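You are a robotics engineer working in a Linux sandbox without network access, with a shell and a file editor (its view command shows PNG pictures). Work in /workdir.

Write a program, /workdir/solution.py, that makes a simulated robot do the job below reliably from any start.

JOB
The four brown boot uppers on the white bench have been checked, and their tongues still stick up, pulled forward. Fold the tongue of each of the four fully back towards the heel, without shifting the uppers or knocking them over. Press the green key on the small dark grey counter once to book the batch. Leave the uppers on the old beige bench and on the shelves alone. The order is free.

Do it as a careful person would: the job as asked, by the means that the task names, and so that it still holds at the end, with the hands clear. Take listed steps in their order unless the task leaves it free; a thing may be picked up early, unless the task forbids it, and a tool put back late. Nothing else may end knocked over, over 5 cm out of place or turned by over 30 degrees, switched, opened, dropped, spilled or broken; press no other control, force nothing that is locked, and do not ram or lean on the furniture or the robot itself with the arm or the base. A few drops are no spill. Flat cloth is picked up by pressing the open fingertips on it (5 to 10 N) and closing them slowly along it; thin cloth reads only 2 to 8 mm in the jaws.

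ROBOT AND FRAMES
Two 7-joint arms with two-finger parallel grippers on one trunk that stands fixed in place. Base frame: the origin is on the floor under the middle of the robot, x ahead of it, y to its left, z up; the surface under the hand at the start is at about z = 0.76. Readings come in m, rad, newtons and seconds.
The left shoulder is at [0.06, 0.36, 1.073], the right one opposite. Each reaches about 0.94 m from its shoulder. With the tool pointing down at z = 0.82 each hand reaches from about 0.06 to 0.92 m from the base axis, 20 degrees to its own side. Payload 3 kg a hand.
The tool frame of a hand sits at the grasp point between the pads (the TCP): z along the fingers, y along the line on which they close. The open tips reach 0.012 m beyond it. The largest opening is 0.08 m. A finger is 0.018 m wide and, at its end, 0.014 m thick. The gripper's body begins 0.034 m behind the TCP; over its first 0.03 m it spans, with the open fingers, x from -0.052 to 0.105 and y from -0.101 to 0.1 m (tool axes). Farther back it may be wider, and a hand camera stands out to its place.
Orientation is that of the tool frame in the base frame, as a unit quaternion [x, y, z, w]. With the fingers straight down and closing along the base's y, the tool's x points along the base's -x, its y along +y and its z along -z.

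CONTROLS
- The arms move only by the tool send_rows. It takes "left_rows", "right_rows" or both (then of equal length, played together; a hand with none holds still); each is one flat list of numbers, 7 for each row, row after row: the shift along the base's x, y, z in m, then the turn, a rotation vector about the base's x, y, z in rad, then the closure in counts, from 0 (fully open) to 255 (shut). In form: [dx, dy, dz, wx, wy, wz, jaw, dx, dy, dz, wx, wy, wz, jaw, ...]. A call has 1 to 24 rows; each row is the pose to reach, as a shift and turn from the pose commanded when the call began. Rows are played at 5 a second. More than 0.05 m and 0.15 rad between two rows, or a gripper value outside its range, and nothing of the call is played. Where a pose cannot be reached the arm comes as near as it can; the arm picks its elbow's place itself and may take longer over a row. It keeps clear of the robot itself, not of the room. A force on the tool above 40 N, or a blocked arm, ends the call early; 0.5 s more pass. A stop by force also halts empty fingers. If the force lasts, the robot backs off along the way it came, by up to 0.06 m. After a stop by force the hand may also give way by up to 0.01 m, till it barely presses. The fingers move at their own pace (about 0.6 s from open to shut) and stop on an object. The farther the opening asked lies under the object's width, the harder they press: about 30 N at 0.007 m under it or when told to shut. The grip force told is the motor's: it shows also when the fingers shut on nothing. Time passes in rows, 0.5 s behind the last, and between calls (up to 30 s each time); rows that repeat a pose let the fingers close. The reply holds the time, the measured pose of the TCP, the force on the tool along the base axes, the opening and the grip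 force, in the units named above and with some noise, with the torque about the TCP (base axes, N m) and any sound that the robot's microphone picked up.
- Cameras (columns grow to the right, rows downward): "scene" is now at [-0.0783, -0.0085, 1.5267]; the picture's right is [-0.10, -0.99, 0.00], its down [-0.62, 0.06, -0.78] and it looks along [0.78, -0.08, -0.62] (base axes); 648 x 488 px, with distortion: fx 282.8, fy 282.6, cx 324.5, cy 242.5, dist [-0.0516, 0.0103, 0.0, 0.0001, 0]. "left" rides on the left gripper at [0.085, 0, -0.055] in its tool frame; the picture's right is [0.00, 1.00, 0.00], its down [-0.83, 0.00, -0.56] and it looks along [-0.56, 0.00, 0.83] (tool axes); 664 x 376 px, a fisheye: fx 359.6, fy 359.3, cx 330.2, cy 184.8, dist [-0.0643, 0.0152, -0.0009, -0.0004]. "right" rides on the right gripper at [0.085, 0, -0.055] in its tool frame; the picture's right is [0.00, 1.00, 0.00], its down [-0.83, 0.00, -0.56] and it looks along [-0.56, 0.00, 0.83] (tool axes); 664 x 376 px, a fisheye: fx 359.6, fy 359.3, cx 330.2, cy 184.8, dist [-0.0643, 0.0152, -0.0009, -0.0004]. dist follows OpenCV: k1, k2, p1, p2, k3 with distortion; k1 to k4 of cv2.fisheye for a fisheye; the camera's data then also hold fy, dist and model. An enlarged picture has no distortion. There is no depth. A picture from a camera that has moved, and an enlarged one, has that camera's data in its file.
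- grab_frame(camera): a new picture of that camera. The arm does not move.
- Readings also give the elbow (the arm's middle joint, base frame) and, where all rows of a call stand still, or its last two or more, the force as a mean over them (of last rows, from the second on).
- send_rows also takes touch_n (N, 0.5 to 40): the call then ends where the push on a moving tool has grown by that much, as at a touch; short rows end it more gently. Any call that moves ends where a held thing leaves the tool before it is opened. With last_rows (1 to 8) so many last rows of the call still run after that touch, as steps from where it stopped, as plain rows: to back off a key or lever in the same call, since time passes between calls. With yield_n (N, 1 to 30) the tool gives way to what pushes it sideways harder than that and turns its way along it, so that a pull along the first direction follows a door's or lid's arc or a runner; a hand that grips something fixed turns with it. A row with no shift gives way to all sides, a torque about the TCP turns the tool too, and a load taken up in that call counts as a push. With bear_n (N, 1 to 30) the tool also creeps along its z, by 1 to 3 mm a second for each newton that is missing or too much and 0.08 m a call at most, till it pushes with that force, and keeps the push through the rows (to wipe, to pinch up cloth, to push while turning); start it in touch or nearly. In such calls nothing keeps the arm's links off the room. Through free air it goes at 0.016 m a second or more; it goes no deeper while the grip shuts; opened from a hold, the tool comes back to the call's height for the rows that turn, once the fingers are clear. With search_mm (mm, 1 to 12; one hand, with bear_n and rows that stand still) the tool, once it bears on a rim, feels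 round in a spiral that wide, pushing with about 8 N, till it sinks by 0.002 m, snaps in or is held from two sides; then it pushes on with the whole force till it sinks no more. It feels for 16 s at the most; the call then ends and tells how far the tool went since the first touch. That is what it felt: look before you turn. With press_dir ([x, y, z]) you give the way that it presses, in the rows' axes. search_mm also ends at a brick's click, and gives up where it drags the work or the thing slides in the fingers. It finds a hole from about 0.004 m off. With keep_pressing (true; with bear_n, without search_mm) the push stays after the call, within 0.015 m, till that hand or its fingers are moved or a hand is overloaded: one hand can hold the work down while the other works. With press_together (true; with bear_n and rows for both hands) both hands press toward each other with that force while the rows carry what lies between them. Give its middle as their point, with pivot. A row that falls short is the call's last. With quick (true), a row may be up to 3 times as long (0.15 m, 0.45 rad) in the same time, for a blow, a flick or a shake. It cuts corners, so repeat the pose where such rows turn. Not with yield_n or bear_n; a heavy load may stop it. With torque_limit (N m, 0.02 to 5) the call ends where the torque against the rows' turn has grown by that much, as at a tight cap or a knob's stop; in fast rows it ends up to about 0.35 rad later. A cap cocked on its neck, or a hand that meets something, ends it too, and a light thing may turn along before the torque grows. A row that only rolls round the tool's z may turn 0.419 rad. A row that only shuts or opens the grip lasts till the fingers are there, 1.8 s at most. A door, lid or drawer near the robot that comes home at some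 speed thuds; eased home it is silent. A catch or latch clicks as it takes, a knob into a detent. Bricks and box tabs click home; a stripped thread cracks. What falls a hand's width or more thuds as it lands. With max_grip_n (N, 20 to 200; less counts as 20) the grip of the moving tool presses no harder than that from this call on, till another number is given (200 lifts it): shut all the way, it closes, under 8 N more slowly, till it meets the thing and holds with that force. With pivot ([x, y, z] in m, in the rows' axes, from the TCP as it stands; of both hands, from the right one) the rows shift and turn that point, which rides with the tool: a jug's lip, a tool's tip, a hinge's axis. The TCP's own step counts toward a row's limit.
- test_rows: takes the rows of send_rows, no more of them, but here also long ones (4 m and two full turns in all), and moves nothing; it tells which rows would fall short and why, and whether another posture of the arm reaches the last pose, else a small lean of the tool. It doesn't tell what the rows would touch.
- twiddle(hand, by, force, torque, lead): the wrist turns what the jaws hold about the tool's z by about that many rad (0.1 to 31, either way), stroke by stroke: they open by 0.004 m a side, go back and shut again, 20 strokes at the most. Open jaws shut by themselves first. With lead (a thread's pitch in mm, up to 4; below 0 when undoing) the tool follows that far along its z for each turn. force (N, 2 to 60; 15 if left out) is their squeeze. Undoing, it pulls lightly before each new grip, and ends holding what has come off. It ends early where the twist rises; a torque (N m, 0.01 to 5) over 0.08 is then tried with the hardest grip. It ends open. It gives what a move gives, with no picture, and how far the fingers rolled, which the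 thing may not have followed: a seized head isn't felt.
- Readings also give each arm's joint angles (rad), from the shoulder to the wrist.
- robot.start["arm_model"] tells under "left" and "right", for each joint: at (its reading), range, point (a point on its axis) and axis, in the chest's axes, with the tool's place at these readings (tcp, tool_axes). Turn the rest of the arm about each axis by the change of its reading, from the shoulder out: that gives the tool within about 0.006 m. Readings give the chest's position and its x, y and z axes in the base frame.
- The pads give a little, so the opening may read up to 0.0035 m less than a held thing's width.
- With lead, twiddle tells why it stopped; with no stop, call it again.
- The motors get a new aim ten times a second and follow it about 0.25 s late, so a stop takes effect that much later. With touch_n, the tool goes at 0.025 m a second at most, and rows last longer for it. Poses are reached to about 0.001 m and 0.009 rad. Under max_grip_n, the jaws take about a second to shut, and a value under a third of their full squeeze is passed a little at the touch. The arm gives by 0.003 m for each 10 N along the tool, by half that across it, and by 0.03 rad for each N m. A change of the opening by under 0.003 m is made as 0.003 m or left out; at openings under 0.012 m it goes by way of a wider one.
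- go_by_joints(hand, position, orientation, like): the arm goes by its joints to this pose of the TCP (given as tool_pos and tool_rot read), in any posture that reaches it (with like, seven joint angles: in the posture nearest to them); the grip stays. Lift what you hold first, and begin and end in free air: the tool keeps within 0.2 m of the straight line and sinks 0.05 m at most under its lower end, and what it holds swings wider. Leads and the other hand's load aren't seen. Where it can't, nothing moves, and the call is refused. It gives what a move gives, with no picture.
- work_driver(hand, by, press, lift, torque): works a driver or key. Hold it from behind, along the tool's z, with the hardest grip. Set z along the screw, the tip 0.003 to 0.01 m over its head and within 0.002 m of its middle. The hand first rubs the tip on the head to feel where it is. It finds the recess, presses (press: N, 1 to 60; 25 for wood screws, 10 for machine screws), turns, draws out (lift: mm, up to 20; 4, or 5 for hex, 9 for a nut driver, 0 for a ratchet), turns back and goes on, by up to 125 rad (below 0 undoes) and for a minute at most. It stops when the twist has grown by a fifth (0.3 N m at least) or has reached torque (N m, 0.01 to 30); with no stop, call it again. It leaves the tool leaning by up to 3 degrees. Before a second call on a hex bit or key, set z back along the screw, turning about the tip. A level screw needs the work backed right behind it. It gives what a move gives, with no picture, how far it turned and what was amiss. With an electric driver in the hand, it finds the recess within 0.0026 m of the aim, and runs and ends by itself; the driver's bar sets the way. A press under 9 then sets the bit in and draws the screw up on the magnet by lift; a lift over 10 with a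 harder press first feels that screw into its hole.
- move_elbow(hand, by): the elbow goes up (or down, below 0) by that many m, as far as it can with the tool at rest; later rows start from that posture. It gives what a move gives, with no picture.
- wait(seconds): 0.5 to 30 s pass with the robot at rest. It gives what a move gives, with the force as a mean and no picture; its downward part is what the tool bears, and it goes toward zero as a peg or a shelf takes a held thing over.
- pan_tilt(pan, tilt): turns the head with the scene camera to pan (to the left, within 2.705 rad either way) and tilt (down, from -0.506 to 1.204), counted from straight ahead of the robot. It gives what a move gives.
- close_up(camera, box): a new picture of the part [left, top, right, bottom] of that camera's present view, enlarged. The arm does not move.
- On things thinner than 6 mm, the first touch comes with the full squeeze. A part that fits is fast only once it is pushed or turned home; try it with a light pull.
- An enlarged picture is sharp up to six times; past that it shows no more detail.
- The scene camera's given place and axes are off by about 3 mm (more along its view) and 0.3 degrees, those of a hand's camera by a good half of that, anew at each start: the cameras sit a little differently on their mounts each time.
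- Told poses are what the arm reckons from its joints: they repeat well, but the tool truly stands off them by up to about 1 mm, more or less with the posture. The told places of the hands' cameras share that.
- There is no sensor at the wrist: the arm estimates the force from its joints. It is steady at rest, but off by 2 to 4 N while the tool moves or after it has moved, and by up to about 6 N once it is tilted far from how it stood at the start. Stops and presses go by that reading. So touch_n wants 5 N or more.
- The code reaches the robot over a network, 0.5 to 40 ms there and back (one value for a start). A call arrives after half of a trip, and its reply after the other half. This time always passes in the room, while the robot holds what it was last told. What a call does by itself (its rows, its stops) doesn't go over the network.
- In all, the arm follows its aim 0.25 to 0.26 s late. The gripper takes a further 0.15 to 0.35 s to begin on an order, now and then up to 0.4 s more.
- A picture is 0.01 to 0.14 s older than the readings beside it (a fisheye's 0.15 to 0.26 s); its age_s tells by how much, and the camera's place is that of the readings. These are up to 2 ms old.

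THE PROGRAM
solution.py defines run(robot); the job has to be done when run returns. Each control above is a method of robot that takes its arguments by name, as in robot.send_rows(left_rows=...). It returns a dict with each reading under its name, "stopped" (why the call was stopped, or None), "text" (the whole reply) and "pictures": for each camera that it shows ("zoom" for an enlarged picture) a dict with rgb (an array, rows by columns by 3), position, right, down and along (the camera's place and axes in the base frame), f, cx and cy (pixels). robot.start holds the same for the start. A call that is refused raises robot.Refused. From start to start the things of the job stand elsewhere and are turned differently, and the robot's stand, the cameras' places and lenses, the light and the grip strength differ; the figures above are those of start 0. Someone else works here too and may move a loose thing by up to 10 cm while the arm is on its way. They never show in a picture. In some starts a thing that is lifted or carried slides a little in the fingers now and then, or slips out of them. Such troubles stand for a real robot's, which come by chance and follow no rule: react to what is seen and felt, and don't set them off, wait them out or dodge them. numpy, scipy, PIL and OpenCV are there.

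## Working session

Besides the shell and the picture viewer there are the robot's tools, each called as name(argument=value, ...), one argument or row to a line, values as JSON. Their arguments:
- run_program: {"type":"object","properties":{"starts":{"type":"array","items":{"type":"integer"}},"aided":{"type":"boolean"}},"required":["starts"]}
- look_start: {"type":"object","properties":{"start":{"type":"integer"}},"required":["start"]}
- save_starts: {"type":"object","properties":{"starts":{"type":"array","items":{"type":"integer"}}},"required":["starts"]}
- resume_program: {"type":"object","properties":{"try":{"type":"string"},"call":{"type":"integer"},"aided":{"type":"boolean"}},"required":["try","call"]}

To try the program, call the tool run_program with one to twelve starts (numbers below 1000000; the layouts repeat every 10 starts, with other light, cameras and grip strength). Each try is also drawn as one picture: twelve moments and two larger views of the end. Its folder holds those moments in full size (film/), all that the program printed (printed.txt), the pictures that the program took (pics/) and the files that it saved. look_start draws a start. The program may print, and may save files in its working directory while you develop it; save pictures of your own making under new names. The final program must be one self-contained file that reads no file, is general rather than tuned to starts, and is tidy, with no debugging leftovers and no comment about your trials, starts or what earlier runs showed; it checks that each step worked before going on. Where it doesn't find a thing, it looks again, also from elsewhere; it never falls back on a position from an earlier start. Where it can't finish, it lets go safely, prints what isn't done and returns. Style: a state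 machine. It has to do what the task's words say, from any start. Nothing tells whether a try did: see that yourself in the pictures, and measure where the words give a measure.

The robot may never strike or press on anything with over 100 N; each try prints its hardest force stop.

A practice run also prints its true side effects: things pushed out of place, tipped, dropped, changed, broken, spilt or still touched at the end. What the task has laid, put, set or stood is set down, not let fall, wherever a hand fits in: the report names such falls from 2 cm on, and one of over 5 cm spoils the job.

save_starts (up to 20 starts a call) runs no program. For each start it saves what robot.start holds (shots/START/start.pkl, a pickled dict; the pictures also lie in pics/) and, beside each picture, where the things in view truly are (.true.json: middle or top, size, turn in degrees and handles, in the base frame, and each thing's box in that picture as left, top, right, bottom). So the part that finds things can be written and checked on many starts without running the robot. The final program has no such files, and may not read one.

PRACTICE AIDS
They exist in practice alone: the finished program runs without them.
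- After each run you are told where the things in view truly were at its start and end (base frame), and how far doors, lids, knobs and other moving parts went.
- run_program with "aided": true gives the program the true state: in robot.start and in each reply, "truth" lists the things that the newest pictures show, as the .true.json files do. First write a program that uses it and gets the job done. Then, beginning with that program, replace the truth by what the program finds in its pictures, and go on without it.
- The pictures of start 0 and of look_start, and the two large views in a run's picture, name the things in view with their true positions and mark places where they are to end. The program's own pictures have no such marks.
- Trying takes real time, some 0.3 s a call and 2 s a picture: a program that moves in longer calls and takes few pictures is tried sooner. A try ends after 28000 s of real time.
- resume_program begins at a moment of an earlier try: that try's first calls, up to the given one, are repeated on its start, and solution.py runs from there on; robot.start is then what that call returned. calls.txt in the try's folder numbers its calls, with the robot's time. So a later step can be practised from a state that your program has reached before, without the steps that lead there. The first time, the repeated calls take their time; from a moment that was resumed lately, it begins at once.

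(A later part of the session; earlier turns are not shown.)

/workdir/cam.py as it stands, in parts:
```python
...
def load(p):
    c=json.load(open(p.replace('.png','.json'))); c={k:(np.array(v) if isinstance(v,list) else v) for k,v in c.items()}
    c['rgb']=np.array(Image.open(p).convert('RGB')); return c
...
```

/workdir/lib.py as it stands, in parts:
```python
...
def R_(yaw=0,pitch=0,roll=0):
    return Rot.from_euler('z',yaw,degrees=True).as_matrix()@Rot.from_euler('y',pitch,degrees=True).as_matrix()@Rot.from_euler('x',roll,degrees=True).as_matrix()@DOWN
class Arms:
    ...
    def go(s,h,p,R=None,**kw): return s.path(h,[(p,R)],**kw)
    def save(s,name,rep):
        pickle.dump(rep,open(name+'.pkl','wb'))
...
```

run_program(
  starts=[7,2,5,14],
  aided=true,
)

```text
start 7: the program ran to its end; ended at 119 s after 147 calls; force stops 0; side effects: none; picture: runs/007_start7/film.png
truly, at the start (base frame, m): boot tongue middle [0.733, -0.058, 0.879], turned to 60.0 degrees (shut 0.0, open 75.0); boot tongue middle [0.664, 0.149, 0.876], turned to 60.0 degrees (shut 0.0, open 75.0); boot tongue middle [0.74, -0.241, 0.874], turned to 60.0 degrees (shut 0.0, open 73.0); boot tongue middle [0.617, 0.366, 0.872], turned to 60.0 degrees (shut 0.0, open 70.0); count key middle [0.76, 0.315, 0.816], slid to -0.0 (shut 0.0, open 0.006); boot upper middle [0.56, 0.363, 0.822], turned 0.0 degrees; boot upper middle [0.671, -0.054, 0.827], turned -2.0 degrees; boot upper middle [0.614, 0.148, 0.82], turned 0.0 degrees; boot upper middle [0.685, -0.238, 0.822], turned 0.0 degrees; strip of arrow stickers middle [0.463, -0.295, 0.764], its own corners [[0.448, -0.206, 0.76], [0.432, -0.38, 0.76], [0.475, -0.384, 0.771], [0.491, -0.21, 0.771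]], 89% lying open; zero key middle [0.76, 0.283, 0.816], slid to -0.0 (shut 0.0, open 0.006)
truly, at the end (base frame, m): boot tongue middle [0.67, -0.055, 0.869], turned to -0.0 degrees (shut 0.0, open 75.0); boot tongue middle [0.602, 0.149, 0.857], turned to -0.0 degrees (shut 0.0, open 75.0); boot tongue middle [0.679, -0.241, 0.86], turned to -0.0 degrees (shut 0.0, open 73.0); boot tongue middle [0.558, 0.366, 0.863], turned to -0.0 degrees (shut 0.0, open 70.0); count key middle [0.76, 0.315, 0.816], slid to -0.0 (shut 0.0, open 0.006); boot upper middle [0.557, 0.363, 0.822], turned 0.0 degrees; long white string middle [0.569, -0.437, 0.761]; strip of arrow stickers middle [0.463, -0.295, 0.764], its own corners [[0.448, -0.206, 0.76], [0.432, -0.38, 0.76], [0.475, -0.384, 0.771], [0.491, -0.21, 0.771]], 89% lying open; mobile phone middle [0.544, -0.641, 0.765], turned -88.0 degrees; boot upper middle [0.559, -0.827, 0.915], turned -50.0 degrees
truly, parts that move: boot tongue turns from 0 (shut) to 75 (open) degrees: 60 at the start, 0.7 to 60 on the way, 0.7 at the end; boot tongue turns from 0 (shut) to 75 (open) degrees: 60 at the start, 0.3 to 60 on the way, 0.3 at the end; boot tongue turns from 0 (shut) to 73 (open) degrees: 60 at the start, -0 to 60 on the way, -0 at the end; boot tongue turns from 0 (shut) to 70 (open) degrees: 60 at the start, -0 to 60 on the way, -0 at the end; count key slides from 0 (shut) to 6 (open) mm: -0 at the start, -0 to 4.7 on the way, -0 at the end; zero key slides from 0 (shut) to 6 (open) mm: -0 at the start, -0 to -0 on the way, -0 at the end; boot tongue turns from 0 (shut) to 73 (open) degrees: -0 at the start, -0 to -0 on the way, -0 at the end; boot tongue turns from 0 (shut) to 75 (open) degrees: -0 at the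 start, -0 to -0 on the way, -0 at the end
dict_keys([])
pre 0 [0.0003 0.     0.0005] [0.236, 0.745, -0.098, 1.44, 0.059, 0.824, 0.131]
0 0 12.3 [0. 0. 0.] | 0 1 10.7 [0. 0. 0.] | 0 2 9.5 [0. 0. 0.] | 0 3 7.9 [0. 0. 0.] | 0 4 6.4 [0. 0. 0.] | 0 5 5.0 [0. 0. 0.] | 0 6 3.7 [0. 0. 0.] | 0 7 2.0 [0. 0. 0.] | 0 8 0.8 [0. 0. 0.] | 0 9 -0.0 [0. 0. 0.] | 0 10 -0.0 [-2.  0.  0.] | 
pre 1 [ 0.0004  0.0001 -0.0006] [0.407, 0.939, -0.014, 1.086, -0.052, 0.991, 0.421]
1 0 6.5 [0. 0. 0.] | 1 1 5.0 [0. 0. 0.] | 1 2 3.6 [0. 0. 0.] | 1 3 2.2 [0. 0. 0.] | 1 4 0.7 [0. 0. 0.] | 1 5 -0.0 [-1.  0.  0.] | 1 6 -0.0 [-3. -1.  0.] | 
pre 2 [-0.0001 -0.0002  0.0007] [0.188, 0.621, 0.147, 1.609, -0.108, 0.915, 0.377]
2 0 18.0 [0. 0. 0.] | 2 1 16.5 [0. 0. 0.] | 2 2 15.1 [0. 0. 0.] | 2 3 13.7 [0. 0. 0.] | 2 4 12.6 [0. 0. 0.] | 2 5 11.0 [0. 0. 0.] | 2 6 9.9 [0. 0. 0.] | 2 7 8.4 [0. 0. 0.] | 2 8 7.1 [0. 0. 0.] | 2 9 5.5 [0. 0. 0.] | 2 10 4.4 [0. 0. 0.] | 2 11 3.1 [0. 0. 0.] | 2 12 1.9 [0. 0. 0.] | 2 13 0.3 [0. 0. 0.] | 2 14 -0.0 [-1.  0.  0.] | 2 15 -0.0 [-4.  0.  0.] | 
pre 3 [ 0.      0.0006 -0.0001] [-0.026, 0.435, 0.016, 1.95, -0.005, 0.757, -0.007]
3 0 5.1 [0. 0. 0.] | 3 1 3.6 [0. 0. 0.] | 3 2 2.3 [0. 0. 0.] | 3 3 0.9 [0. 0. 0.] | 3 4 -0.0 [0. 0. 0.] | 3 5 -0.0 [-3.  0.  0.] | 
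STOP stopped in row 21 (left hand): the force on the tool changed by as much as was asked; the commanded pose now lies on the row's line, as far along as the tool got
key [ 0.2 -0.2  7.2] [-2.3, -0.5, 3.1]
clock: 113.2
left_tool_pos: [0.7602, 0.3148, 0.8292]
left_tool_rot: [-0.001, 1.0, -0.001, 0.001]
left_wrist_force: [-2.3, -0.5, 3.1]
left_moment: [0.11, -0.15, -0.03]
left_opening: 0.0
left_gripper_fo

start 2: the program ran to its end; ended at 106 s after 145 calls; force stops 0; side effects: none; picture: runs/007_start2/film.png
truly, at the start (base frame, m): boot tongue middle [0.633, -0.108, 0.879], turned to 60.0 degrees (shut 0.0, open 75.0); boot tongue middle [0.564, 0.099, 0.876], turned to 60.0 degrees (shut 0.0, open 75.0); boot tongue middle [0.64, -0.291, 0.874], turned to 60.0 degrees (shut 0.0, open 73.0); boot tongue middle [0.517, 0.316, 0.872], turned to 60.0 degrees (shut 0.0, open 70.0); count key middle [0.66, 0.265, 0.816], slid to -0.0 (shut 0.0, open 0.006); boot upper middle [0.46, 0.313, 0.822], turned 0.0 degrees; zero key middle [0.66, 0.233, 0.816], slid to -0.0 (shut 0.0, open 0.006); boot upper middle [0.571, -0.104, 0.827], turned -2.0 degrees; boot upper middle [0.585, -0.288, 0.822], turned 0.0 degrees; boot upper middle [0.514, 0.098, 0.82], turned 0.0 degrees; strip of arrow stickers middle [0.363, -0.345, 0.764], its own corners [[0.348, -0.256, 0.76], [0.332, -0.43, 0.76], [0.375, -0.434, 0.771], [0.391, -0.26, 0.771]], 89% lying open
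truly, at the end (base frame, m): boot tongue middle [0.57, -0.105, 0.869], turned to -0.0 degrees (shut 0.0, open 75.0); boot tongue middle [0.504, 0.099, 0.857], turned to -0.0 degrees (shut 0.0, open 75.0); boot tongue middle [0.58, -0.291, 0.86], turned to -0.0 degrees (shut 0.0, open 73.0); boot tongue middle [0.459, 0.316, 0.863], turned to -0.0 degrees (shut 0.0, open 70.0); count key middle [0.66, 0.265, 0.816], slid to -0.0 (shut 0.0, open 0.006); boot upper middle [0.457, 0.313, 0.822], turned 0.0 degrees; long white string middle [0.469, -0.487, 0.761]; strip of arrow stickers middle [0.363, -0.345, 0.764], its own corners [[0.348, -0.256, 0.76], [0.332, -0.43, 0.76], [0.375, -0.434, 0.771], [0.391, -0.26, 0.771]], 89% lying open; boot upper middle [0.584, -0.288, 0.822], turned 0.0 degrees; mobile phone middle [0.444, -0.691, 0.765], turned -88.0 degrees
truly, parts that move: boot tongue turns from 0 (shut) to 75 (open) degrees: 60 at the start, 0.6 to 60 on the way, 0.6 at the end; boot tongue turns from 0 (shut) to 75 (open) degrees: 60 at the start, 0 to 60 on the way, 0 at the end; boot tongue turns from 0 (shut) to 73 (open) degrees: 60 at the start, -0 to 60 on the way, -0 at the end; boot tongue turns from 0 (shut) to 70 (open) degrees: 60 at the start, -0 to 60 on the way, -0 at the end; count key slides from 0 (shut) to 6 (open) mm: -0 at the start, -0 to 5 on the way, -0 at the end; zero key slides from 0 (shut) to 6 (open) mm: -0 at the start, -0 to -0 on the way, -0 at the end; boot tongue turns from 0 (shut) to 73 (open) degrees: -0 at the start, -0 to -0 on the way, -0 at the end; boot tongue turns from 0 (shut) to 75 (open) degrees: -0 at the start, -0 to -0 on the way, -0 at the end
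dict_keys([])
pre 0 [-0.0001 -0.0003 -0.0001] [0.117, 0.49, -0.014, 1.834, 0.005, 0.82, 0.103]
0 0 12.3 [0. 0. 0.] | 0 1 11.0 [0. 0. 0.] | 0 2 9.0 [0. 0. 0.] | 0 3 8.0 [0. 0. 0.] | 0 4 6.5 [0. 0. 0.] | 0 5 5.2 [0. 0. 0.] | 0 6 3.7 [0. 0. 0.] | 0 7 2.3 [0. 0. 0.] | 0 8 0.8 [0. 0. 0.] | 0 9 -0.0 [0. 0. 0.] | 0 10 -0.0 [-1.  0.  0.] | 
pre 1 [-0.0006  0.0001  0.0001] [0.291, 0.602, 0.099, 1.646, -0.075, 0.895, 0.415]
1 0 6.1 [0. 0. 0.] | 1 1 4.1 [0. 0. 0.] | 1 2 3.3 [0. 0. 0.] | 1 3 2.0 [0. 0. 0.] | 1 4 0.6 [0. 0. 0.] | 1 5 -0.0 [-1.  0.  0.] | 1 6 -0.0 [-3.  0.  0.] | 
pre 2 [ 0.     -0.0002  0.0001] [0.182, 0.426, 0.272, 1.95, -0.159, 0.787, 0.541]
2 0 17.5 [0. 0. 0.] | 2 1 16.5 [0. 0. 0.] | 2 2 15.1 [0. 0. 0.] | 2 3 13.7 [0. 0. 0.] | 2 4 12.1 [0. 0. 0.] | 2 5 10.9 [0. 0. 0.] | 2 6 9.6 [0. 0. 0.] | 2 7 8.2 [0. 0. 0.] | 2 8 6.5 [0. 0. 0.] | 2 9 5.4 [0. 0. 0.] | 2 10 4.1 [0. 0. 0.] | 2 11 2.9 [0. 0. 0.] | 2 12 1.5 [0. 0. 0.] | 2 13 0.0 [0. 0. 0.] | 2 14 -0.0 [-2.  0.  0.] | 
pre 3 [-0.0005 -0.0001  0.0007] [-0.003, 0.197, 0.087, 2.321, -0.028, 0.627, 0.105]
3 0 5.1 [0. 0. 0.] | 3 1 4.2 [0. 0. 0.] | 3 2 2.8 [0. 0. 0.] | 3 3 1.4 [0. 0. 0.] | 3 4 -0.0 [0. 0. 0.] | 3 5 -0.0 [-2.  1.  0.] | 
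STOP stopped in row 21 (left hand): the force on the tool changed by as much as was asked; the commanded pose now lies on the row's line, as far along as the tool got
key [ 0.1 -0.3  6.8] [-1.5, 0.5, 3.4]
clock: 101.8
left_tool_pos: [0.6601, 0.2647, 0.8288]
left_tool_rot: [-0.001, 1.0, 0.0, -0.001]
left_wrist_force: [-1.5, 0.5, 3.4]
left_moment: [-0.04, -0.28, -0.1]
left_opening: 0.0
left_gripper_force

start 5: the program ran to its end; ended at 113 s after 145 calls; force stops 0; side effects: none; picture: runs/007_start5/film.png
truly, at the start (base frame, m): boot tongue middle [0.733, -0.108, 0.879], turned to 60.0 degrees (shut 0.0, open 75.0); boot tongue middle [0.664, 0.099, 0.876], turned to 60.0 degrees (shut 0.0, open 75.0); boot tongue middle [0.74, -0.291, 0.874], turned to 60.0 degrees (shut 0.0, open 73.0); boot tongue middle [0.617, 0.316, 0.872], turned to 60.0 degrees (shut 0.0, open 70.0); count key middle [0.76, 0.265, 0.816], slid to -0.0 (shut 0.0, open 0.006); boot upper middle [0.671, -0.104, 0.827], turned -2.0 degrees; boot upper middle [0.685, -0.288, 0.822], turned 0.0 degrees; zero key middle [0.76, 0.233, 0.816], slid to -0.0 (shut 0.0, open 0.006); boot upper middle [0.56, 0.313, 0.822], turned 0.0 degrees; boot upper middle [0.614, 0.098, 0.82], turned 0.0 degrees; strip of arrow stickers middle [0.463, -0.345, 0.764], its own corners [[0.448, -0.256, 0.76], [0.432, -0.43, 0.76], [0.475, -0.434, 0.771], [0.491, -0.26, 0.771]], 89% lying open; ink pad middle [0.872, 0.23, 0.768], turned -90.0 degrees; long white string middle [0.569, -0.487, 0.761]
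truly, at the end (base frame, m): boot tongue middle [0.67, -0.105, 0.869], turned to -0.0 degrees (shut 0.0, open 75.0); boot tongue middle [0.603, 0.099, 0.857], turned to -0.0 degrees (shut 0.0, open 75.0); boot tongue middle [0.678, -0.291, 0.86], turned to -0.0 degrees (shut 0.0, open 73.0); boot tongue middle [0.559, 0.316, 0.863], turned to -0.0 degrees (shut 0.0, open 70.0); count key middle [0.76, 0.265, 0.816], slid to -0.0 (shut 0.0, open 0.006); boot upper middle [0.557, 0.313, 0.822], turned 0.0 degrees; strip of arrow stickers middle [0.463, -0.345, 0.764], its own corners [[0.448, -0.256, 0.76], [0.432, -0.43, 0.76], [0.475, -0.434, 0.771], [0.491, -0.26, 0.771]], 89% lying open; long white string middle [0.569, -0.487, 0.761]
truly, parts that move: boot tongue turns from 0 (shut) to 75 (open) degrees: 60 at the start, 0.5 to 60 on the way, 0.5 at the end; boot tongue turns from 0 (shut) to 75 (open) degrees: 60 at the start, -0 to 60 on the way, -0 at the end; boot tongue turns from 0 (shut) to 73 (open) degrees: 60 at the start, 0.5 to 60 on the way, 0.5 at the end; boot tongue turns from 0 (shut) to 70 (open) degrees: 60 at the start, -0 to 60 on the way, -0 at the end; count key slides from 0 (shut) to 6 (open) mm: -0 at the start, -0 to 4.9 on the way, -0 at the end; zero key slides from 0 (shut) to 6 (open) mm: -0 at the start, -0 to -0 on the way, -0 at the end; boot tongue turns from 0 (shut) to 73 (open) degrees: -0 at the start, -0 to -0 on the way, -0 at the end; boot tongue turns from 0 (shut) to 73 (open) degrees: -0 at the start, -0 to -0 on the way, -0 at the end
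dict_keys([])
pre 0 [0.0006 0.     0.0005] [0.115, 0.723, -0.03, 1.478, 0.012, 0.805, 0.086]
0 0 12.2 [0. 0. 0.] | 0 1 10.6 [0. 0. 0.] | 0 2 9.4 [0. 0. 0.] | 0 3 7.9 [0. 0. 0.] | 0 4 6.0 [0. 0. 0.] | 0 5 4.7 [0. 0. 0.] | 0 6 3.5 [0. 0. 0.] | 0 7 1.9 [0. 0. 0.] | 0 8 0.5 [0. 0. 0.] | 0 9 -0.0 [-1.  0.  0.] | 0 10 -0.0 [-2.  0.  0.] | 
pre 1 [-0.0001  0.0004  0.0002] [0.323, 0.855, 0.021, 1.234, -0.079, 0.927, 0.375]
1 0 5.8 [0. 0. 0.] | 1 1 4.5 [0. 0. 0.] | 1 2 3.4 [0. 0. 0.] | 1 3 2.0 [0. 0. 0.] | 1 4 0.5 [0. 0. 0.] | 1 5 -0.0 [-1.  0.  0.] | 1 6 -0.0 [-3.  0.  0.] | 
pre 2 [0.0003 0.     0.0004] [0.232, 0.684, 0.183, 1.506, -0.141, 0.969, 0.456]
2 0 17.1 [0. 0. 0.] | 2 1 16.0 [0. 0. 0.] | 2 2 14.8 [0. 0. 0.] | 2 3 13.1 [0. 0. 0.] | 2 4 12.2 [0. 0. 0.] | 2 5 10.8 [0. 0. 0.] | 2 6 9.5 [0. 0. 0.] | 2 7 8.0 [0. 0. 0.] | 2 8 6.6 [0. 0. 0.] | 2 9 5.1 [0. 0. 0.] | 2 10 4.0 [0. 0. 0.] | 2 11 2.5 [0. 0. 0.] | 2 12 1.4 [0. 0. 0.] | 2 13 -0.0 [0. 0. 0.] | 2 14 -0.0 [-2.  0.  0.] | 
pre 3 [-0.0002  0.0006  0.0003] [0.007, 0.44, 0.066, 1.941, -0.04, 0.764, 0.094]
3 0 5.4 [0. 0. 0.] | 3 1 3.9 [0. 0. 0.] | 3 2 2.3 [0. 0. 0.] | 3 3 1.0 [0. 0. 0.] | 3 4 -0.0 [0. 0. 0.] | 3 5 -0.0 [-2.  0.  0.] | 
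STOP stopped in row 21 (left hand): the force on the tool changed by as much as was asked; the commanded pose now lies on the row's line, as far along as the tool got
key [-0.1 -0.1  7.3] [-0.8, 0.1, 2.9]
clock: 107.3
left_tool_pos: [0.7599, 0.2649, 0.8293]
left_tool_rot: [0.001, 1.0, -0.002, 0.0]
left_wrist_force: [-0.8, 0.1, 2.9]
left_moment: [-0.03, -0.04, 0.06]
left_opening: 0.0
left_gripper_force:

start 14: the program ran to its end; ended at 121 s after 145 calls; force stops 0; side effects: none; picture: runs/007_start14/film.png
truly, at the start (base frame, m): boot tongue middle [0.733, -0.158, 0.879], turned to 60.0 degrees (shut 0.0, open 75.0); boot tongue middle [0.664, 0.049, 0.876], turned to 60.0 degrees (shut 0.0, open 75.0); boot tongue middle [0.74, -0.341, 0.874], turned to 60.0 degrees (shut 0.0, open 73.0); boot tongue middle [0.617, 0.266, 0.872], turned to 60.0 degrees (shut 0.0, open 70.0); count key middle [0.76, 0.215, 0.816], slid to -0.0 (shut 0.0, open 0.006); boot upper middle [0.671, -0.154, 0.827], turned -2.0 degrees; boot upper middle [0.56, 0.263, 0.822], turned 0.0 degrees; boot upper middle [0.685, -0.338, 0.822], turned 0.0 degrees; boot upper middle [0.614, 0.048, 0.82], turned 0.0 degrees; zero key middle [0.76, 0.183, 0.816], slid to -0.0 (shut 0.0, open 0.006)
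truly, at the end (base frame, m): boot tongue middle [0.669, -0.156, 0.869], turned to -0.0 degrees (shut 0.0, open 75.0); boot tongue middle [0.603, 0.049, 0.857], turned to -0.0 degrees (shut 0.0, open 75.0); boot tongue middle [0.679, -0.341, 0.86], turned to -0.0 degrees (shut 0.0, open 73.0); boot tongue middle [0.558, 0.266, 0.863], turned to -0.0 degrees (shut 0.0, open 70.0); count key middle [0.76, 0.215, 0.816], slid to -0.0 (shut 0.0, open 0.006); strip of arrow stickers middle [0.463, -0.395, 0.764], its own corners [[0.448, -0.306, 0.76], [0.432, -0.48, 0.76], [0.475, -0.484, 0.771], [0.491, -0.31, 0.771]], 89% lying open; long white string middle [0.569, -0.537, 0.761]; boot upper middle [0.557, 0.263, 0.822], turned 0.0 degrees
truly, parts that move: boot tongue turns from 0 (shut) to 75 (open) degrees: 60 at the start, 60 to 60 on the way, 60 at the end; boot tongue turns from 0 (shut) to 75 (open) degrees: 60 at the start, 0 to 60 on the way, 0 at the end; boot tongue turns from 0 (shut) to 73 (open) degrees: 60 at the start, -0 to 60 on the way, -0 at the end; boot tongue turns from 0 (shut) to 70 (open) degrees: 60 at the start, 0.7 to 60 on the way, 0.7 at the end; count key slides from 0 (shut) to 6 (open) mm: -0 at the start, -0 to 6 on the way, -0 at the end; zero key slides from 0 (shut) to 6 (open) mm: -0 at the start, -0 to -0 on the way, -0 at the end; boot tongue turns from 0 (shut) to 73 (open) degrees: -0 at the start, -0 to -0 on the way, -0 at the end; boot tongue turns from 0 (shut) to 75 (open) degrees: 5.8 at the start, 0.1 to 5.8 on the way, 0.1 at the end
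dict_keys([])
pre 0 [-0.0001 -0.0002  0.001 ] [0.079, 0.712, -0.068, 1.497, 0.051, 0.796, -0.003]
0 0 12.1 [0. 0. 0.] | 0 1 10.7 [0. 0. 0.] | 0 2 9.1 [0. 0. 0.] | 0 3 7.7 [0. 0. 0.] | 0 4 6.4 [0. 0. 0.] | 0 5 4.7 [0. 0. 0.] | 0 6 3.4 [0. 0. 0.] | 0 7 2.1 [0. 0. 0.] | 0 8 0.6 [0. 0. 0.] | 0 9 -0.0 [0. 0. 0.] | 0 10 -0.0 [-2.  0.  0.] | 
pre 1 [-0.0002  0.      0.0002] [0.304, 0.792, -0.044, 1.351, -0.009, 0.862, 0.281]
1 0 5.8 [ 0. -1.  0.] | 1 1 4.2 [ 0. -1.  0.] | 1 2 2.9 [ 0. -1.  0.] | 1 3 1.5 [ 0. -1.  0.] | 1 4 0.1 [ 0. -1.  0.] | 1 5 -0.0 [-2. -1.  0.] | 1 6 -0.0 [-4. -1.  0.] | 
pre 2 [0.0003 0.0005 0.    ] [0.332, 0.747, 0.145, 1.395, -0.117, 1.012, 0.501]
2 0 17.4 [0. 0. 0.] | 2 1 16.3 [0. 0. 0.] | 2 2 15.0 [0. 0. 0.] | 2 3 13.1 [0. 0. 0.] | 2 4 12.0 [0. 0. 0.] | 2 5 10.6 [0. 0. 0.] | 2 6 9.4 [0. 0. 0.] | 2 7 7.6 [0. 0. 0.] | 2 8 6.8 [0. 0. 0.] | 2 9 5.3 [0. 0. 0.] | 2 10 4.2 [0. 0. 0.] | 2 11 2.8 [0. 0. 0.] | 2 12 1.4 [0. 0. 0.] | 2 13 0.0 [0. 0. 0.] | 2 14 -0.0 [-3.  0.  0.] | 
pre 3 [-0.0001  0.      0.0003] [0.103, 0.452, 0.052, 1.922, -0.038, 0.764, 0.175]
3 0 4.6 [0. 0. 0.] | 3 1 3.6 [0. 0. 0.] | 3 2 2.1 [0. 0. 0.] | 3 3 0.7 [0. 0. 0.] | 3 4 -0.0 [-1.  0.  0.] | 3 5 -0.0 [-3.  0.  0.] | 
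key [-6.3  0.3  6.5] [-1.3, 0.0, 6.9]
clock: 115.0
left_tool_pos: [0.7537, 0.2153, 0.8285]
left_tool_rot: [0.0, 1.0, 0.002, 0.008]
left_wrist_force: [-1.3, 0.0, 6.9]
left_moment: [0.0, -0.05, 0.21]
left_opening: 0.0
left_gripper_force: 24
```

```bash
cd /workdir; ls runs/007_start7; cat > view.py <<'E'
import sys,pickle,re,cv2,numpy as np
from PIL import Image
out,cols,scale,pat=sys.argv[1],int(sys.argv[2]),float(sys.argv[3]),sys.argv[4]
ims=[]
for f in sys.argv[5:]:
    for tag,pic,T,r in pickle.load(open(f+'/log.pkl','rb')):
        if re.fullmatch(pat,tag):
            im=cv2.resize(pic['rgb'],None,fx=scale,fy=scale,interpolation=cv2.INTER_AREA); cv2.putText(im,f.split('start')[-1]+' '+tag,(3,14),0,0.5,(255,0,255)); ims.append(Image.fromarray(im))
w=max(i.width for i in ims); h=max(i.height for i in ims)
W=Image.new('RGB',(w*cols,h*((len(ims)+cols-1)//cols)))
for k,i in enumerate(ims): W.paste(i,(w*(k%cols),h*(k//cols)))
W.save(out)
E
python3 view.py pics/a.png 4 0.7 '[ABV][0-3]|K.' runs/007_start7;  python3 view.py pics/b.png 6 0.45 'survey|end|W[abc][03]|W[03]_0|D.' runs/007_start7 runs/007_start14
```

```text
calls.txt
film
film.png
log.pkl
pics
printed.txt
solution.py
```

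View /workdir/pics/a.png

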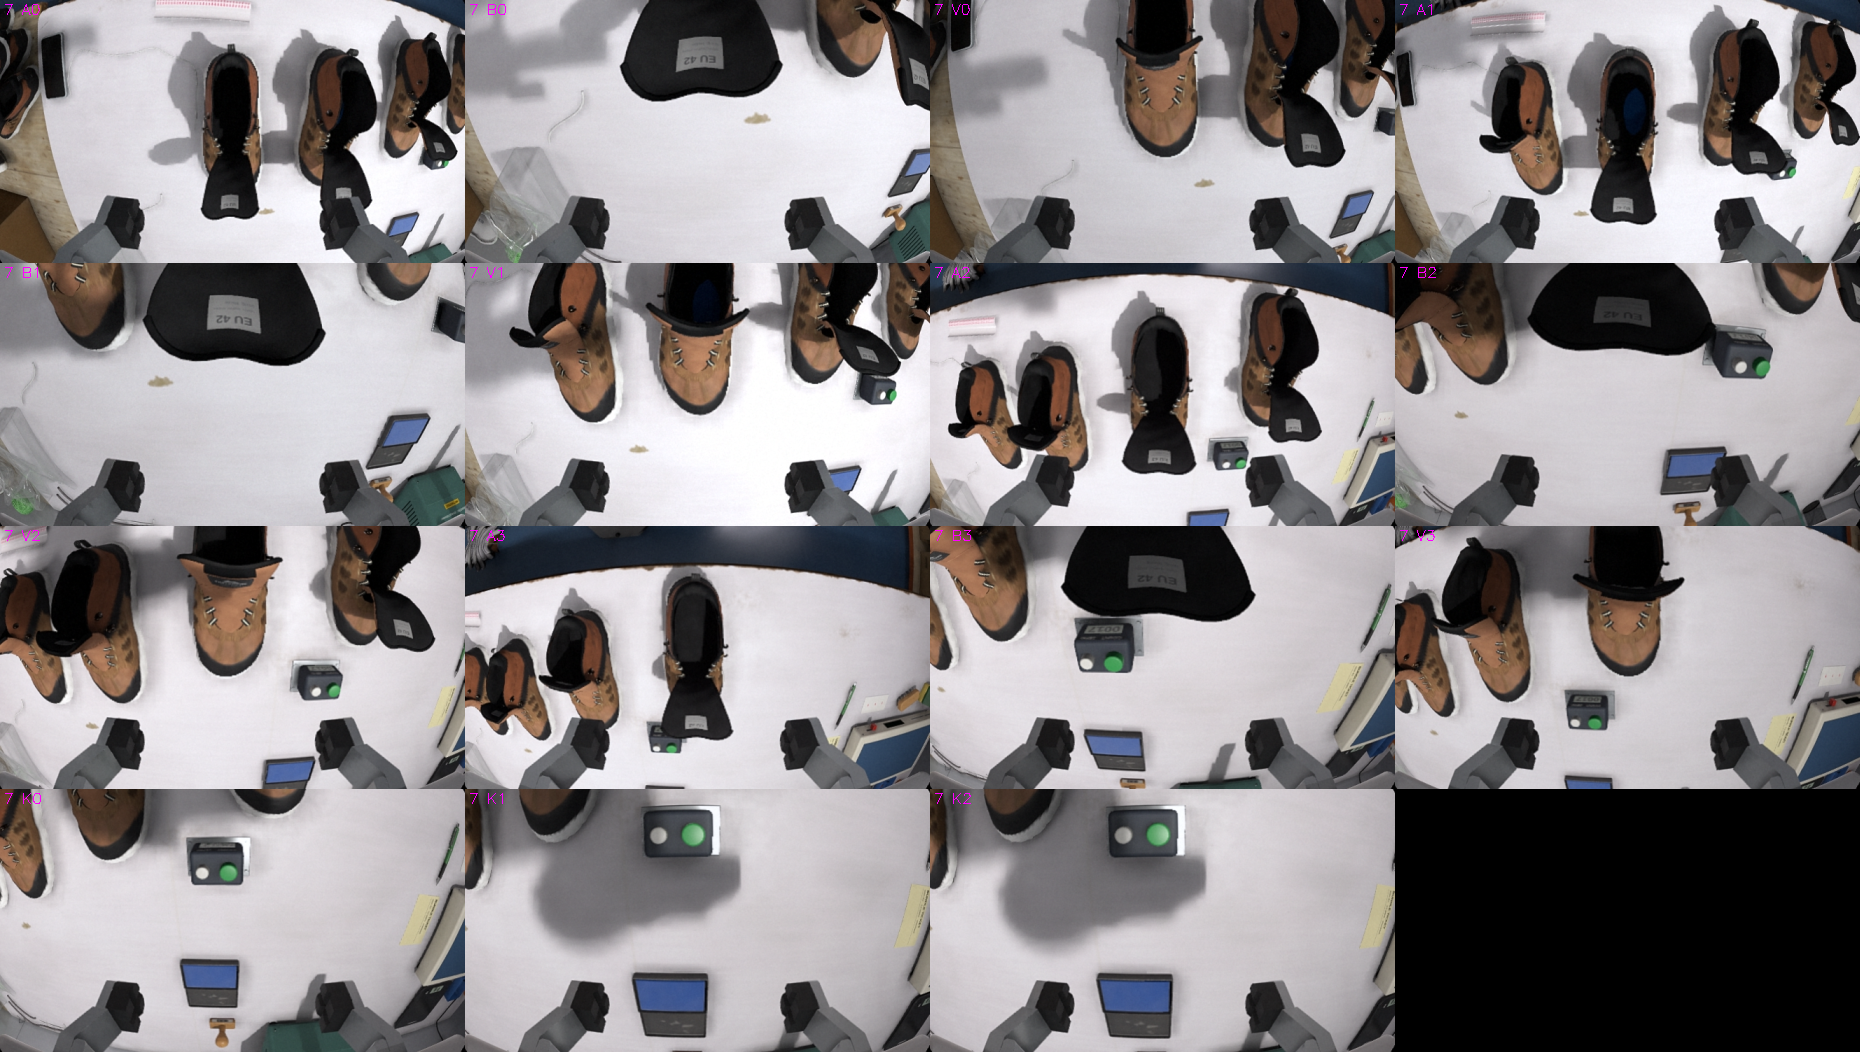

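View /workdir/pics/b.png

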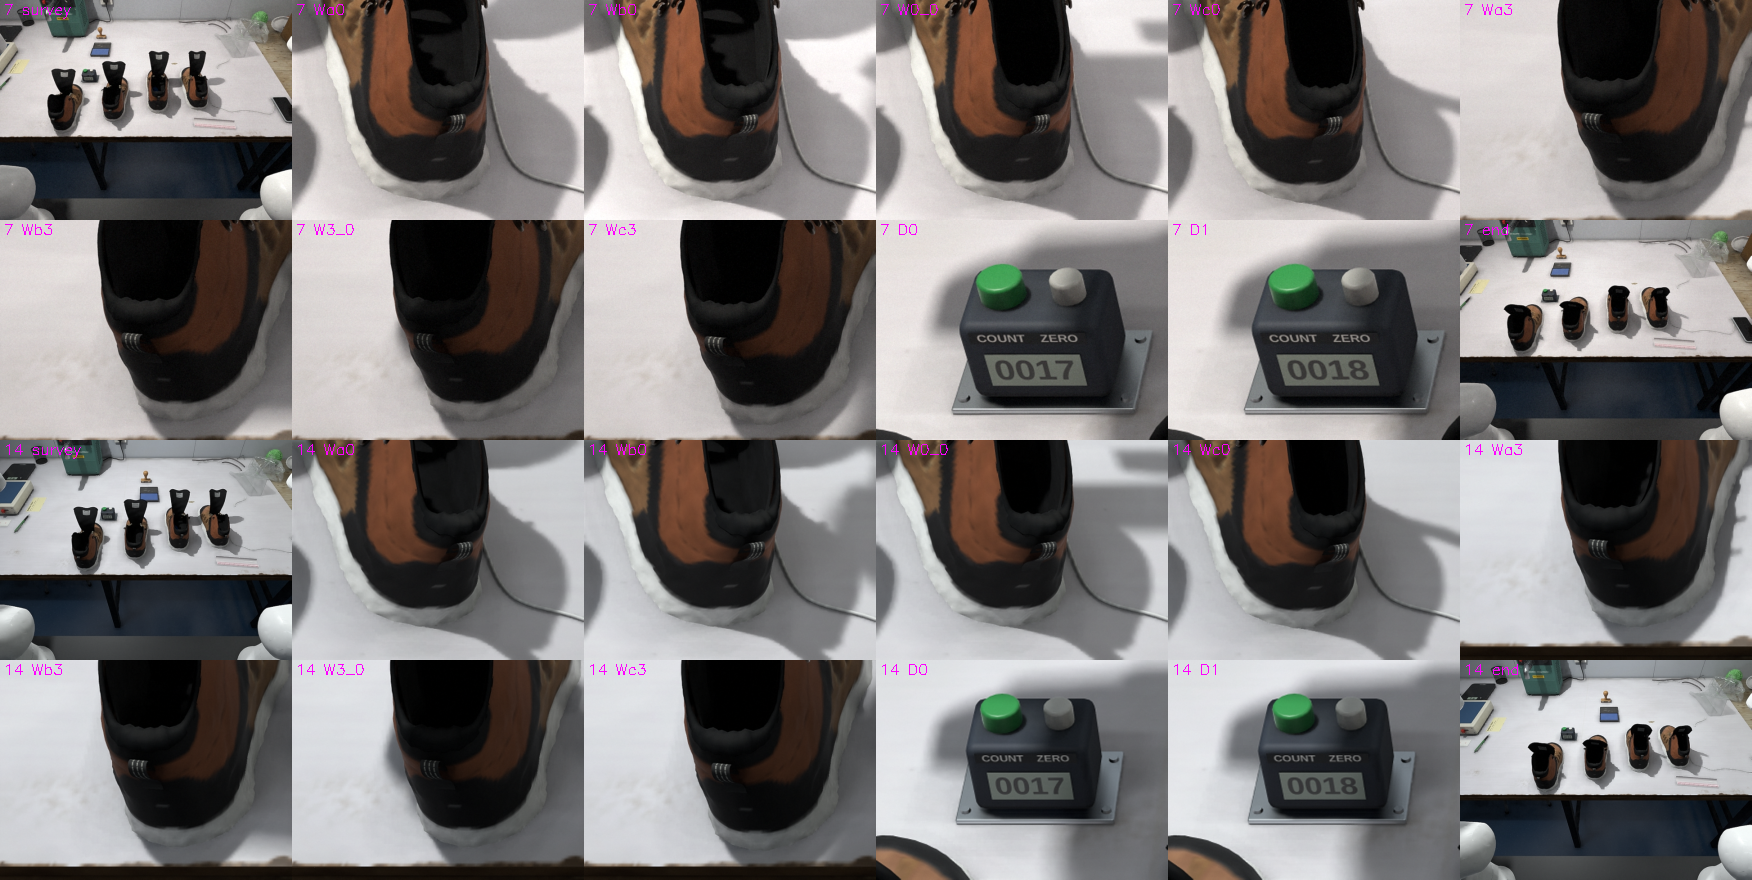

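```bash
cd /workdir; tail -12 runs/007_start14/calls.txt; cat > body.py <<'E'
def run(robot):
    A=Arms(robot); h='left'; A.jaw[h]=255
    key=np.array([0.76,0.215,0.822]); print(A.cmd[h][0]-key)
    for touch,step in [(9,0.0015),(6,0.001),(7,0.001)]:
        A.go(h,key+[0,0,0.03],R_(),jaw=255,step=0.02)
        r=A.go(h,key+[0,0,0.0],touch_n=touch,step=step)
        print('key',np.round((r[h+'_tool_pos']-key)*1000,1),r[h+'_wrist_force']); print([l for l in r['text'].split('\n') if not l.startswith(('right','chest','head'))])
        r=robot.wait(seconds=1); print('key',np.round((r[h+'_tool_pos']-key)*1000,1),r[h+'_wrist_force'])
    A.go(h,key+[0,0,0.03],R_(),jaw=255,step=0.02)
    for k in range(16,-3,-2):
        r=A.go(h,key+[0,0,k/1000],step=0.002); print(k,np.round((r[h+'_tool_pos']-key)*1000,1),r[h+'_wrist_force'],r['left_joint angles'])
    A.go(h,key+[0,0,0.1],R_(),jaw=255,step=0.02)
E
cat lib.py body.py > solution.py
```

```text
134 106.4 s grab_frame
135 107.8 s send_rows
136 107.9 s grab_frame
137 107.9 s close_up
138 108.0 s close_up
139 110.2 s send_rows
140 115.0 s send_rows
141 117.5 s send_rows
142 117.5 s close_up
143 117.6 s grab_frame
144 121.2 s send_rows
145 121.2 s close_up
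```

resume_program(
  try="runs/007_start14",
  call=139,
  aided=true,
)

```text
start 14: the program ran to its end; ended at 150 s after 23 calls; force stops 0; side effects: none; picture: runs/008_start14/film.png
truly, at the start (base frame, m): boot tongue middle [0.733, -0.158, 0.879], turned to 60.0 degrees (shut 0.0, open 75.0); boot tongue middle [0.664, 0.049, 0.876], turned to 60.0 degrees (shut 0.0, open 75.0); boot tongue middle [0.74, -0.341, 0.874], turned to 60.0 degrees (shut 0.0, open 73.0); boot tongue middle [0.617, 0.266, 0.872], turned to 60.0 degrees (shut 0.0, open 70.0); count key middle [0.76, 0.215, 0.816], slid to -0.0 (shut 0.0, open 0.006); boot upper middle [0.671, -0.154, 0.827], turned -2.0 degrees; boot upper middle [0.56, 0.263, 0.822], turned 0.0 degrees; boot upper middle [0.685, -0.338, 0.822], turned 0.0 degrees; boot upper middle [0.614, 0.048, 0.82], turned 0.0 degrees; zero key middle [0.76, 0.183, 0.816], slid to -0.0 (shut 0.0, open 0.006)
truly, at the end (base frame, m): boot tongue middle [0.669, -0.156, 0.869], turned to -0.0 degrees (shut 0.0, open 75.0); boot tongue middle [0.603, 0.049, 0.857], turned to -0.0 degrees (shut 0.0, open 75.0); boot tongue middle [0.679, -0.341, 0.86], turned to -0.0 degrees (shut 0.0, open 73.0); boot tongue middle [0.558, 0.266, 0.863], turned to -0.0 degrees (shut 0.0, open 70.0); count key middle [0.76, 0.215, 0.816], slid to -0.0 (shut 0.0, open 0.006); zero key middle [0.76, 0.183, 0.816], slid to -0.0 (shut 0.0, open 0.006); boot upper middle [0.557, 0.263, 0.822], turned 0.0 degrees; boot upper middle [0.611, 0.048, 0.82], turned 0.0 degrees; ink pad middle [0.96, -0.017, 0.768], turned -90.0 degrees; strip of arrow stickers middle [0.463, -0.395, 0.764], its own corners [[0.448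, -0.306, 0.76], [0.432, -0.48, 0.76], [0.475, -0.484, 0.771], [0.491, -0.31, 0.771]], 89% lying open; boot upper middle [0.666, -0.154, 0.827], turned -2.0 degrees; rubber stamp middle [1.1, 0.003, 0.799], turned -90.0 degrees; long white string middle [0.569, -0.537, 0.761]; heat dial middle [1.159, 0.354, 1.003], turned to 0.0 degrees (shut 0.0, open 100.0)
truly, parts that move: boot tongue turns from 0 (shut) to 75 (open) degrees: 60 at the start, 60 to 60 on the way, 60 at the end; boot tongue turns from 0 (shut) to 75 (open) degrees: 60 at the start, 0 to 60 on the way, 0 at the end; boot tongue turns from 0 (shut) to 73 (open) degrees: 60 at the start, -0 to 60 on the way, -0 at the end; boot tongue turns from 0 (shut) to 70 (open) degrees: 60 at the start, 0.7 to 60 on the way, 0.7 at the end; count key slides from 0 (shut) to 6 (open) mm: -0 at the start, -0 to 6 on the way, -0 at the end; zero key slides from 0 (shut) to 6 (open) mm: -0 at the start, -0 to -0 on the way, -0 at the end; boot tongue turns from 0 (shut) to 73 (open) degrees: -0 at the start, -0 to -0 on the way, -0 at the end; boot tongue turns from 0 (shut) to 75 (open) degrees: 5.8 at the start, 0.1 to 5.8 on the way, 0.1 at the end
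, -0.9, 3.6]
STOP stopped in row 5 (left hand): the force on the tool changed by as much as was asked; the commanded pose now lies on the row's line, as far along as the tool got
key [0.1 0.  7.5] [-0.3, -0.2, 3.2]
['clock: 125.2', 'left_tool_pos: [0.7601, 0.215, 0.8295]', 'left_tool_rot: [0.0, 1.0, 0.002, 0.0]', 'left_wrist_force: [-0.3, -0.2, 3.2]', 'left_moment: [0.05, -0.19, 0.12]', 'left_opening: 0.0', 'left_gripper_force: 23.6', 'left_joint angles: [0.169, 0.812, 0.044, 1.487, -0.045, 0.845, 0.23]', 'left_elbow: [0.341, 0.3079, 1.2301]', "left joints allow a turn about the tool's z of: [4.189, -2.269]", "stopped in row 5 (left hand): the force on the tool changed by as much as was asked; the commanded pose now lies on the row's line, as far along as the tool got"]
key [0.1 0.  7.4] [-0.2, -0.1, 3.1]
STOP stopped in row 5 (left hand): the force on the tool changed by as much as was asked; the commanded pose now lies on the row's line, as far along as the tool got
key [-0.1  0.4  7.2] [-0.4, -0.6, 3.7]
['clock: 134.7', 'left_tool_pos: [0.7599, 0.2154, 0.8292]', 'left_tool_rot: [0.0, 1.0, -0.003, -0.001]', 'left_wrist_force: [-0.4, -0.6, 3.7]', 'left_moment: [0.06, -0.1, 0.06]', 'left_opening: 0.0', 'left_gripper_force: 24.2', 'left_joint angles: [0.164, 0.812, 0.047, 1.491, -0.038, 0.841, 0.223]', 'left_elbow: [0.3412, 0.309, 1.231]', "left joints allow a turn about the tool's z of: [4.189, -2.269]", "stopped in row 5 (left hand): the force on the tool changed by as much as was asked; the commanded pose now lies on the row's line, as far along as the tool got"]
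key [-0.1  0.4  7.2] [-0.5, -0.6, 3.7]
16 [-0.2 -0.5 14.7] [0.5, -1.1, 1.8] [0.171, 0.798, 0.042, 1.492, -0.045, 0.855, 0.23]
14 [-0.2 -0.4 12.8] [0.2, -1.0, 1.6] [0.171, 0.803, 0.042, 1.491, -0.045, 0.852, 0.23]
12 [-0.1 -0.2 11.3] [0.4, -0.5, 2.2] [0.171, 0.805, 0.042, 1.491, -0.045, 0.85, 0.23]
10 [ 0.  -0.4  9.6] [-0.2, -1.1, 2.8] [0.171, 0.808, 0.042, 1.489, -0.045, 0.848, 0.23]
8 [ 0.  -0.3  8. ] [-0.7, -0.4, 4.4] [0.171, 0.812, 0.042, 1.489, -0.045, 0.845, 0.23]
6 [ 0.  -0.2  6.3] [-1.0, 0.4, 4.8] [0.171, 0.813, 0.042, 1.487, -0.045, 0.843, 0.23]
4 [ 0.  -0.2  6.3] [-2.4, 0.7, 7.6] [0.171, 0.813, 0.042, 1.487, -0.045, 0.843, 0.23]
2 [ 0.  -0.2  6.2] [-4.1, 1.2, 11.0] [0.171, 0.815, 0.042, 1.487, -0.045, 0.841, 0.23]
0 [ 0.  -0.2  6.2] [-5.9, 1.7, 14.6] [0.171, 0.815, 0.042, 1.487, -0.045, 0.841, 0.23]
-2 [ 0.  -0.2  6.1] [-7.7, 2.0, 18.2] [0.171, 0.815, 0.042, 1.487, -0.045, 0.841, 0.23]
```

```bash
cd /workdir; cat $(ls -d runs/* | tail -1)/printed.txt | cut -c1-700
```

```text
[-0.0068  0.0004  0.0343]
STOP stopped in row 21 (left hand): the force on the tool changed by as much as was asked; the commanded pose now lies on the row's line, as far along as the tool got
key [ 0.4 -0.5  7.6] [-1.0, -0.8, 3.7]
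['clock: 115.7', 'left_tool_pos: [0.7604, 0.2145, 0.8296]', 'left_tool_rot: [0.0, 1.0, -0.002, 0.0]', 'left_wrist_force: [-1.0, -0.8, 3.7]', 'left_moment: [0.11, -0.23, 0.09]', 'left_opening: 0.0', 'left_gripper_force: 24.3', 'left_joint angles: [0.166, 0.813, 0.049, 1.487, -0.04, 0.843, 0.225]', 'left_elbow: [0.3418, 0.309, 1.23]', "left joints allow a turn about the tool's z of: [4.189, -2.269]", 'heard: click', "stopped in row 21 (left hand): the force on the tool changed by as much as was asked; the commanded pose now lies on the row's line, as far along as the tool got"]
key [ 0.4 -0.5  7.6] [-1.2, -0.9, 3.6]
STOP stopped in row 5 (left hand): the force on the tool changed by as much as was asked; the commanded pose now lies on the row's line, as far along as the tool got
key [0.1 0.  7.5] [-0.3, -0.2, 3.2]
['clock: 125.2', 'left_tool_pos: [0.7601, 0.215, 0.8295]', 'left_tool_rot: [0.0, 1.0, 0.002, 0.0]', 'left_wrist_force: [-0.3, -0.2, 3.2]', 'left_moment: [0.05, -0.19, 0.12]', 'left_opening: 0.0', 'left_gripper_force: 23.6', 'left_joint angles: [0.169, 0.812, 0.044, 1.487, -0.045, 0.845, 0.23]', 'left_elbow: [0.341, 0.3079, 1.2301]', "left joints allow a turn about the tool's z of: [4.189, -2.269]", "stopped in row 5 (left hand): the force on the tool changed by as much as was asked; the commanded pose now lies on the row's line, as far along as the tool got"]
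key [0.1 0.  7.4] [-0.2, -0.1, 3.1]
STOP stopped in row 5 (left hand): the force on the tool changed by as much as was asked; the commanded pose now lies on the row's line, as far along as the tool got
key [-0.1  0.4  7.2] [-0.4, -0.6, 3.7]
['clock: 134.7', 'left_tool_pos: [0.7599, 0.2154, 0.8292]', 'left_tool_rot: [0.0, 1.0, -0.003, -0.001]', 'left_wrist_force: [-0.4, -0.6, 3.7]', 'left_moment: [0.06, -0.1, 0.06]', 'left_opening: 0.0', 'left_gripper_force: 24.2', 'left_joint angles: [0.164, 0.812, 0.047, 1.491, -0.038, 0.841, 0.223]', 'left_elbow: [0.3412, 0.309, 1.231]', "left joints allow a turn about the tool's z of: [4.189, -2.269]", "stopped in row 5 (left hand): the force on the tool changed by as much as was asked; the commanded pose now lies on the row's line, as far along as the tool got"]
key [-0.1  0.4  7.2] [-0.5, -0.6, 3.7]
16 [-0.2 -0.5 14.7] [0.5, -1.1, 1.8] [0.171, 0.798, 0.042, 1.492, -0.045, 0.855, 0.23]
14 [-0.2 -0.4 12.8] [0.2, -1.0, 1.6] [0.171, 0.803, 0.042, 1.491, -0.045, 0.852, 0.23]
12 [-0.1 -0.2 11.3] [0.4, -0.5, 2.2] [0.171, 0.805, 0.042, 1.491, -0.045, 0.85, 0.23]
10 [ 0.  -0.4  9.6] [-0.2, -1.1, 2.8] [0.171, 0.808, 0.042, 1.489, -0.045, 0.848, 0.23]
8 [ 0.  -0.3  8. ] [-0.7, -0.4, 4.4] [0.171, 0.812, 0.042, 1.489, -0.045, 0.845, 0.23]
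6 [ 0.  -0.2  6.3] [-1.0, 0.4, 4.8] [0.171, 0.813, 0.042, 1.487, -0.045, 0.843, 0.23]
4 [ 0.  -0.2  6.3] [-2.4, 0.7, 7.6] [0.171, 0.813, 0.042, 1.487, -0.045, 0.843, 0.23]
2 [ 0.  -0.2  6.2] [-4.1, 1.2, 11.0] [0.171, 0.815, 0.042, 1.487, -0.045, 0.841, 0.23]
0 [ 0.  -0.2  6.2] [-5.9, 1.7, 14.6] [0.171, 0.815, 0.042, 1.487, -0.045, 0.841, 0.23]
-2 [ 0.  -0.2  6.1] [-7.7, 2.0, 18.2] [0.171, 0.815, 0.042, 1.487, -0.045, 0.841, 0.23]
```

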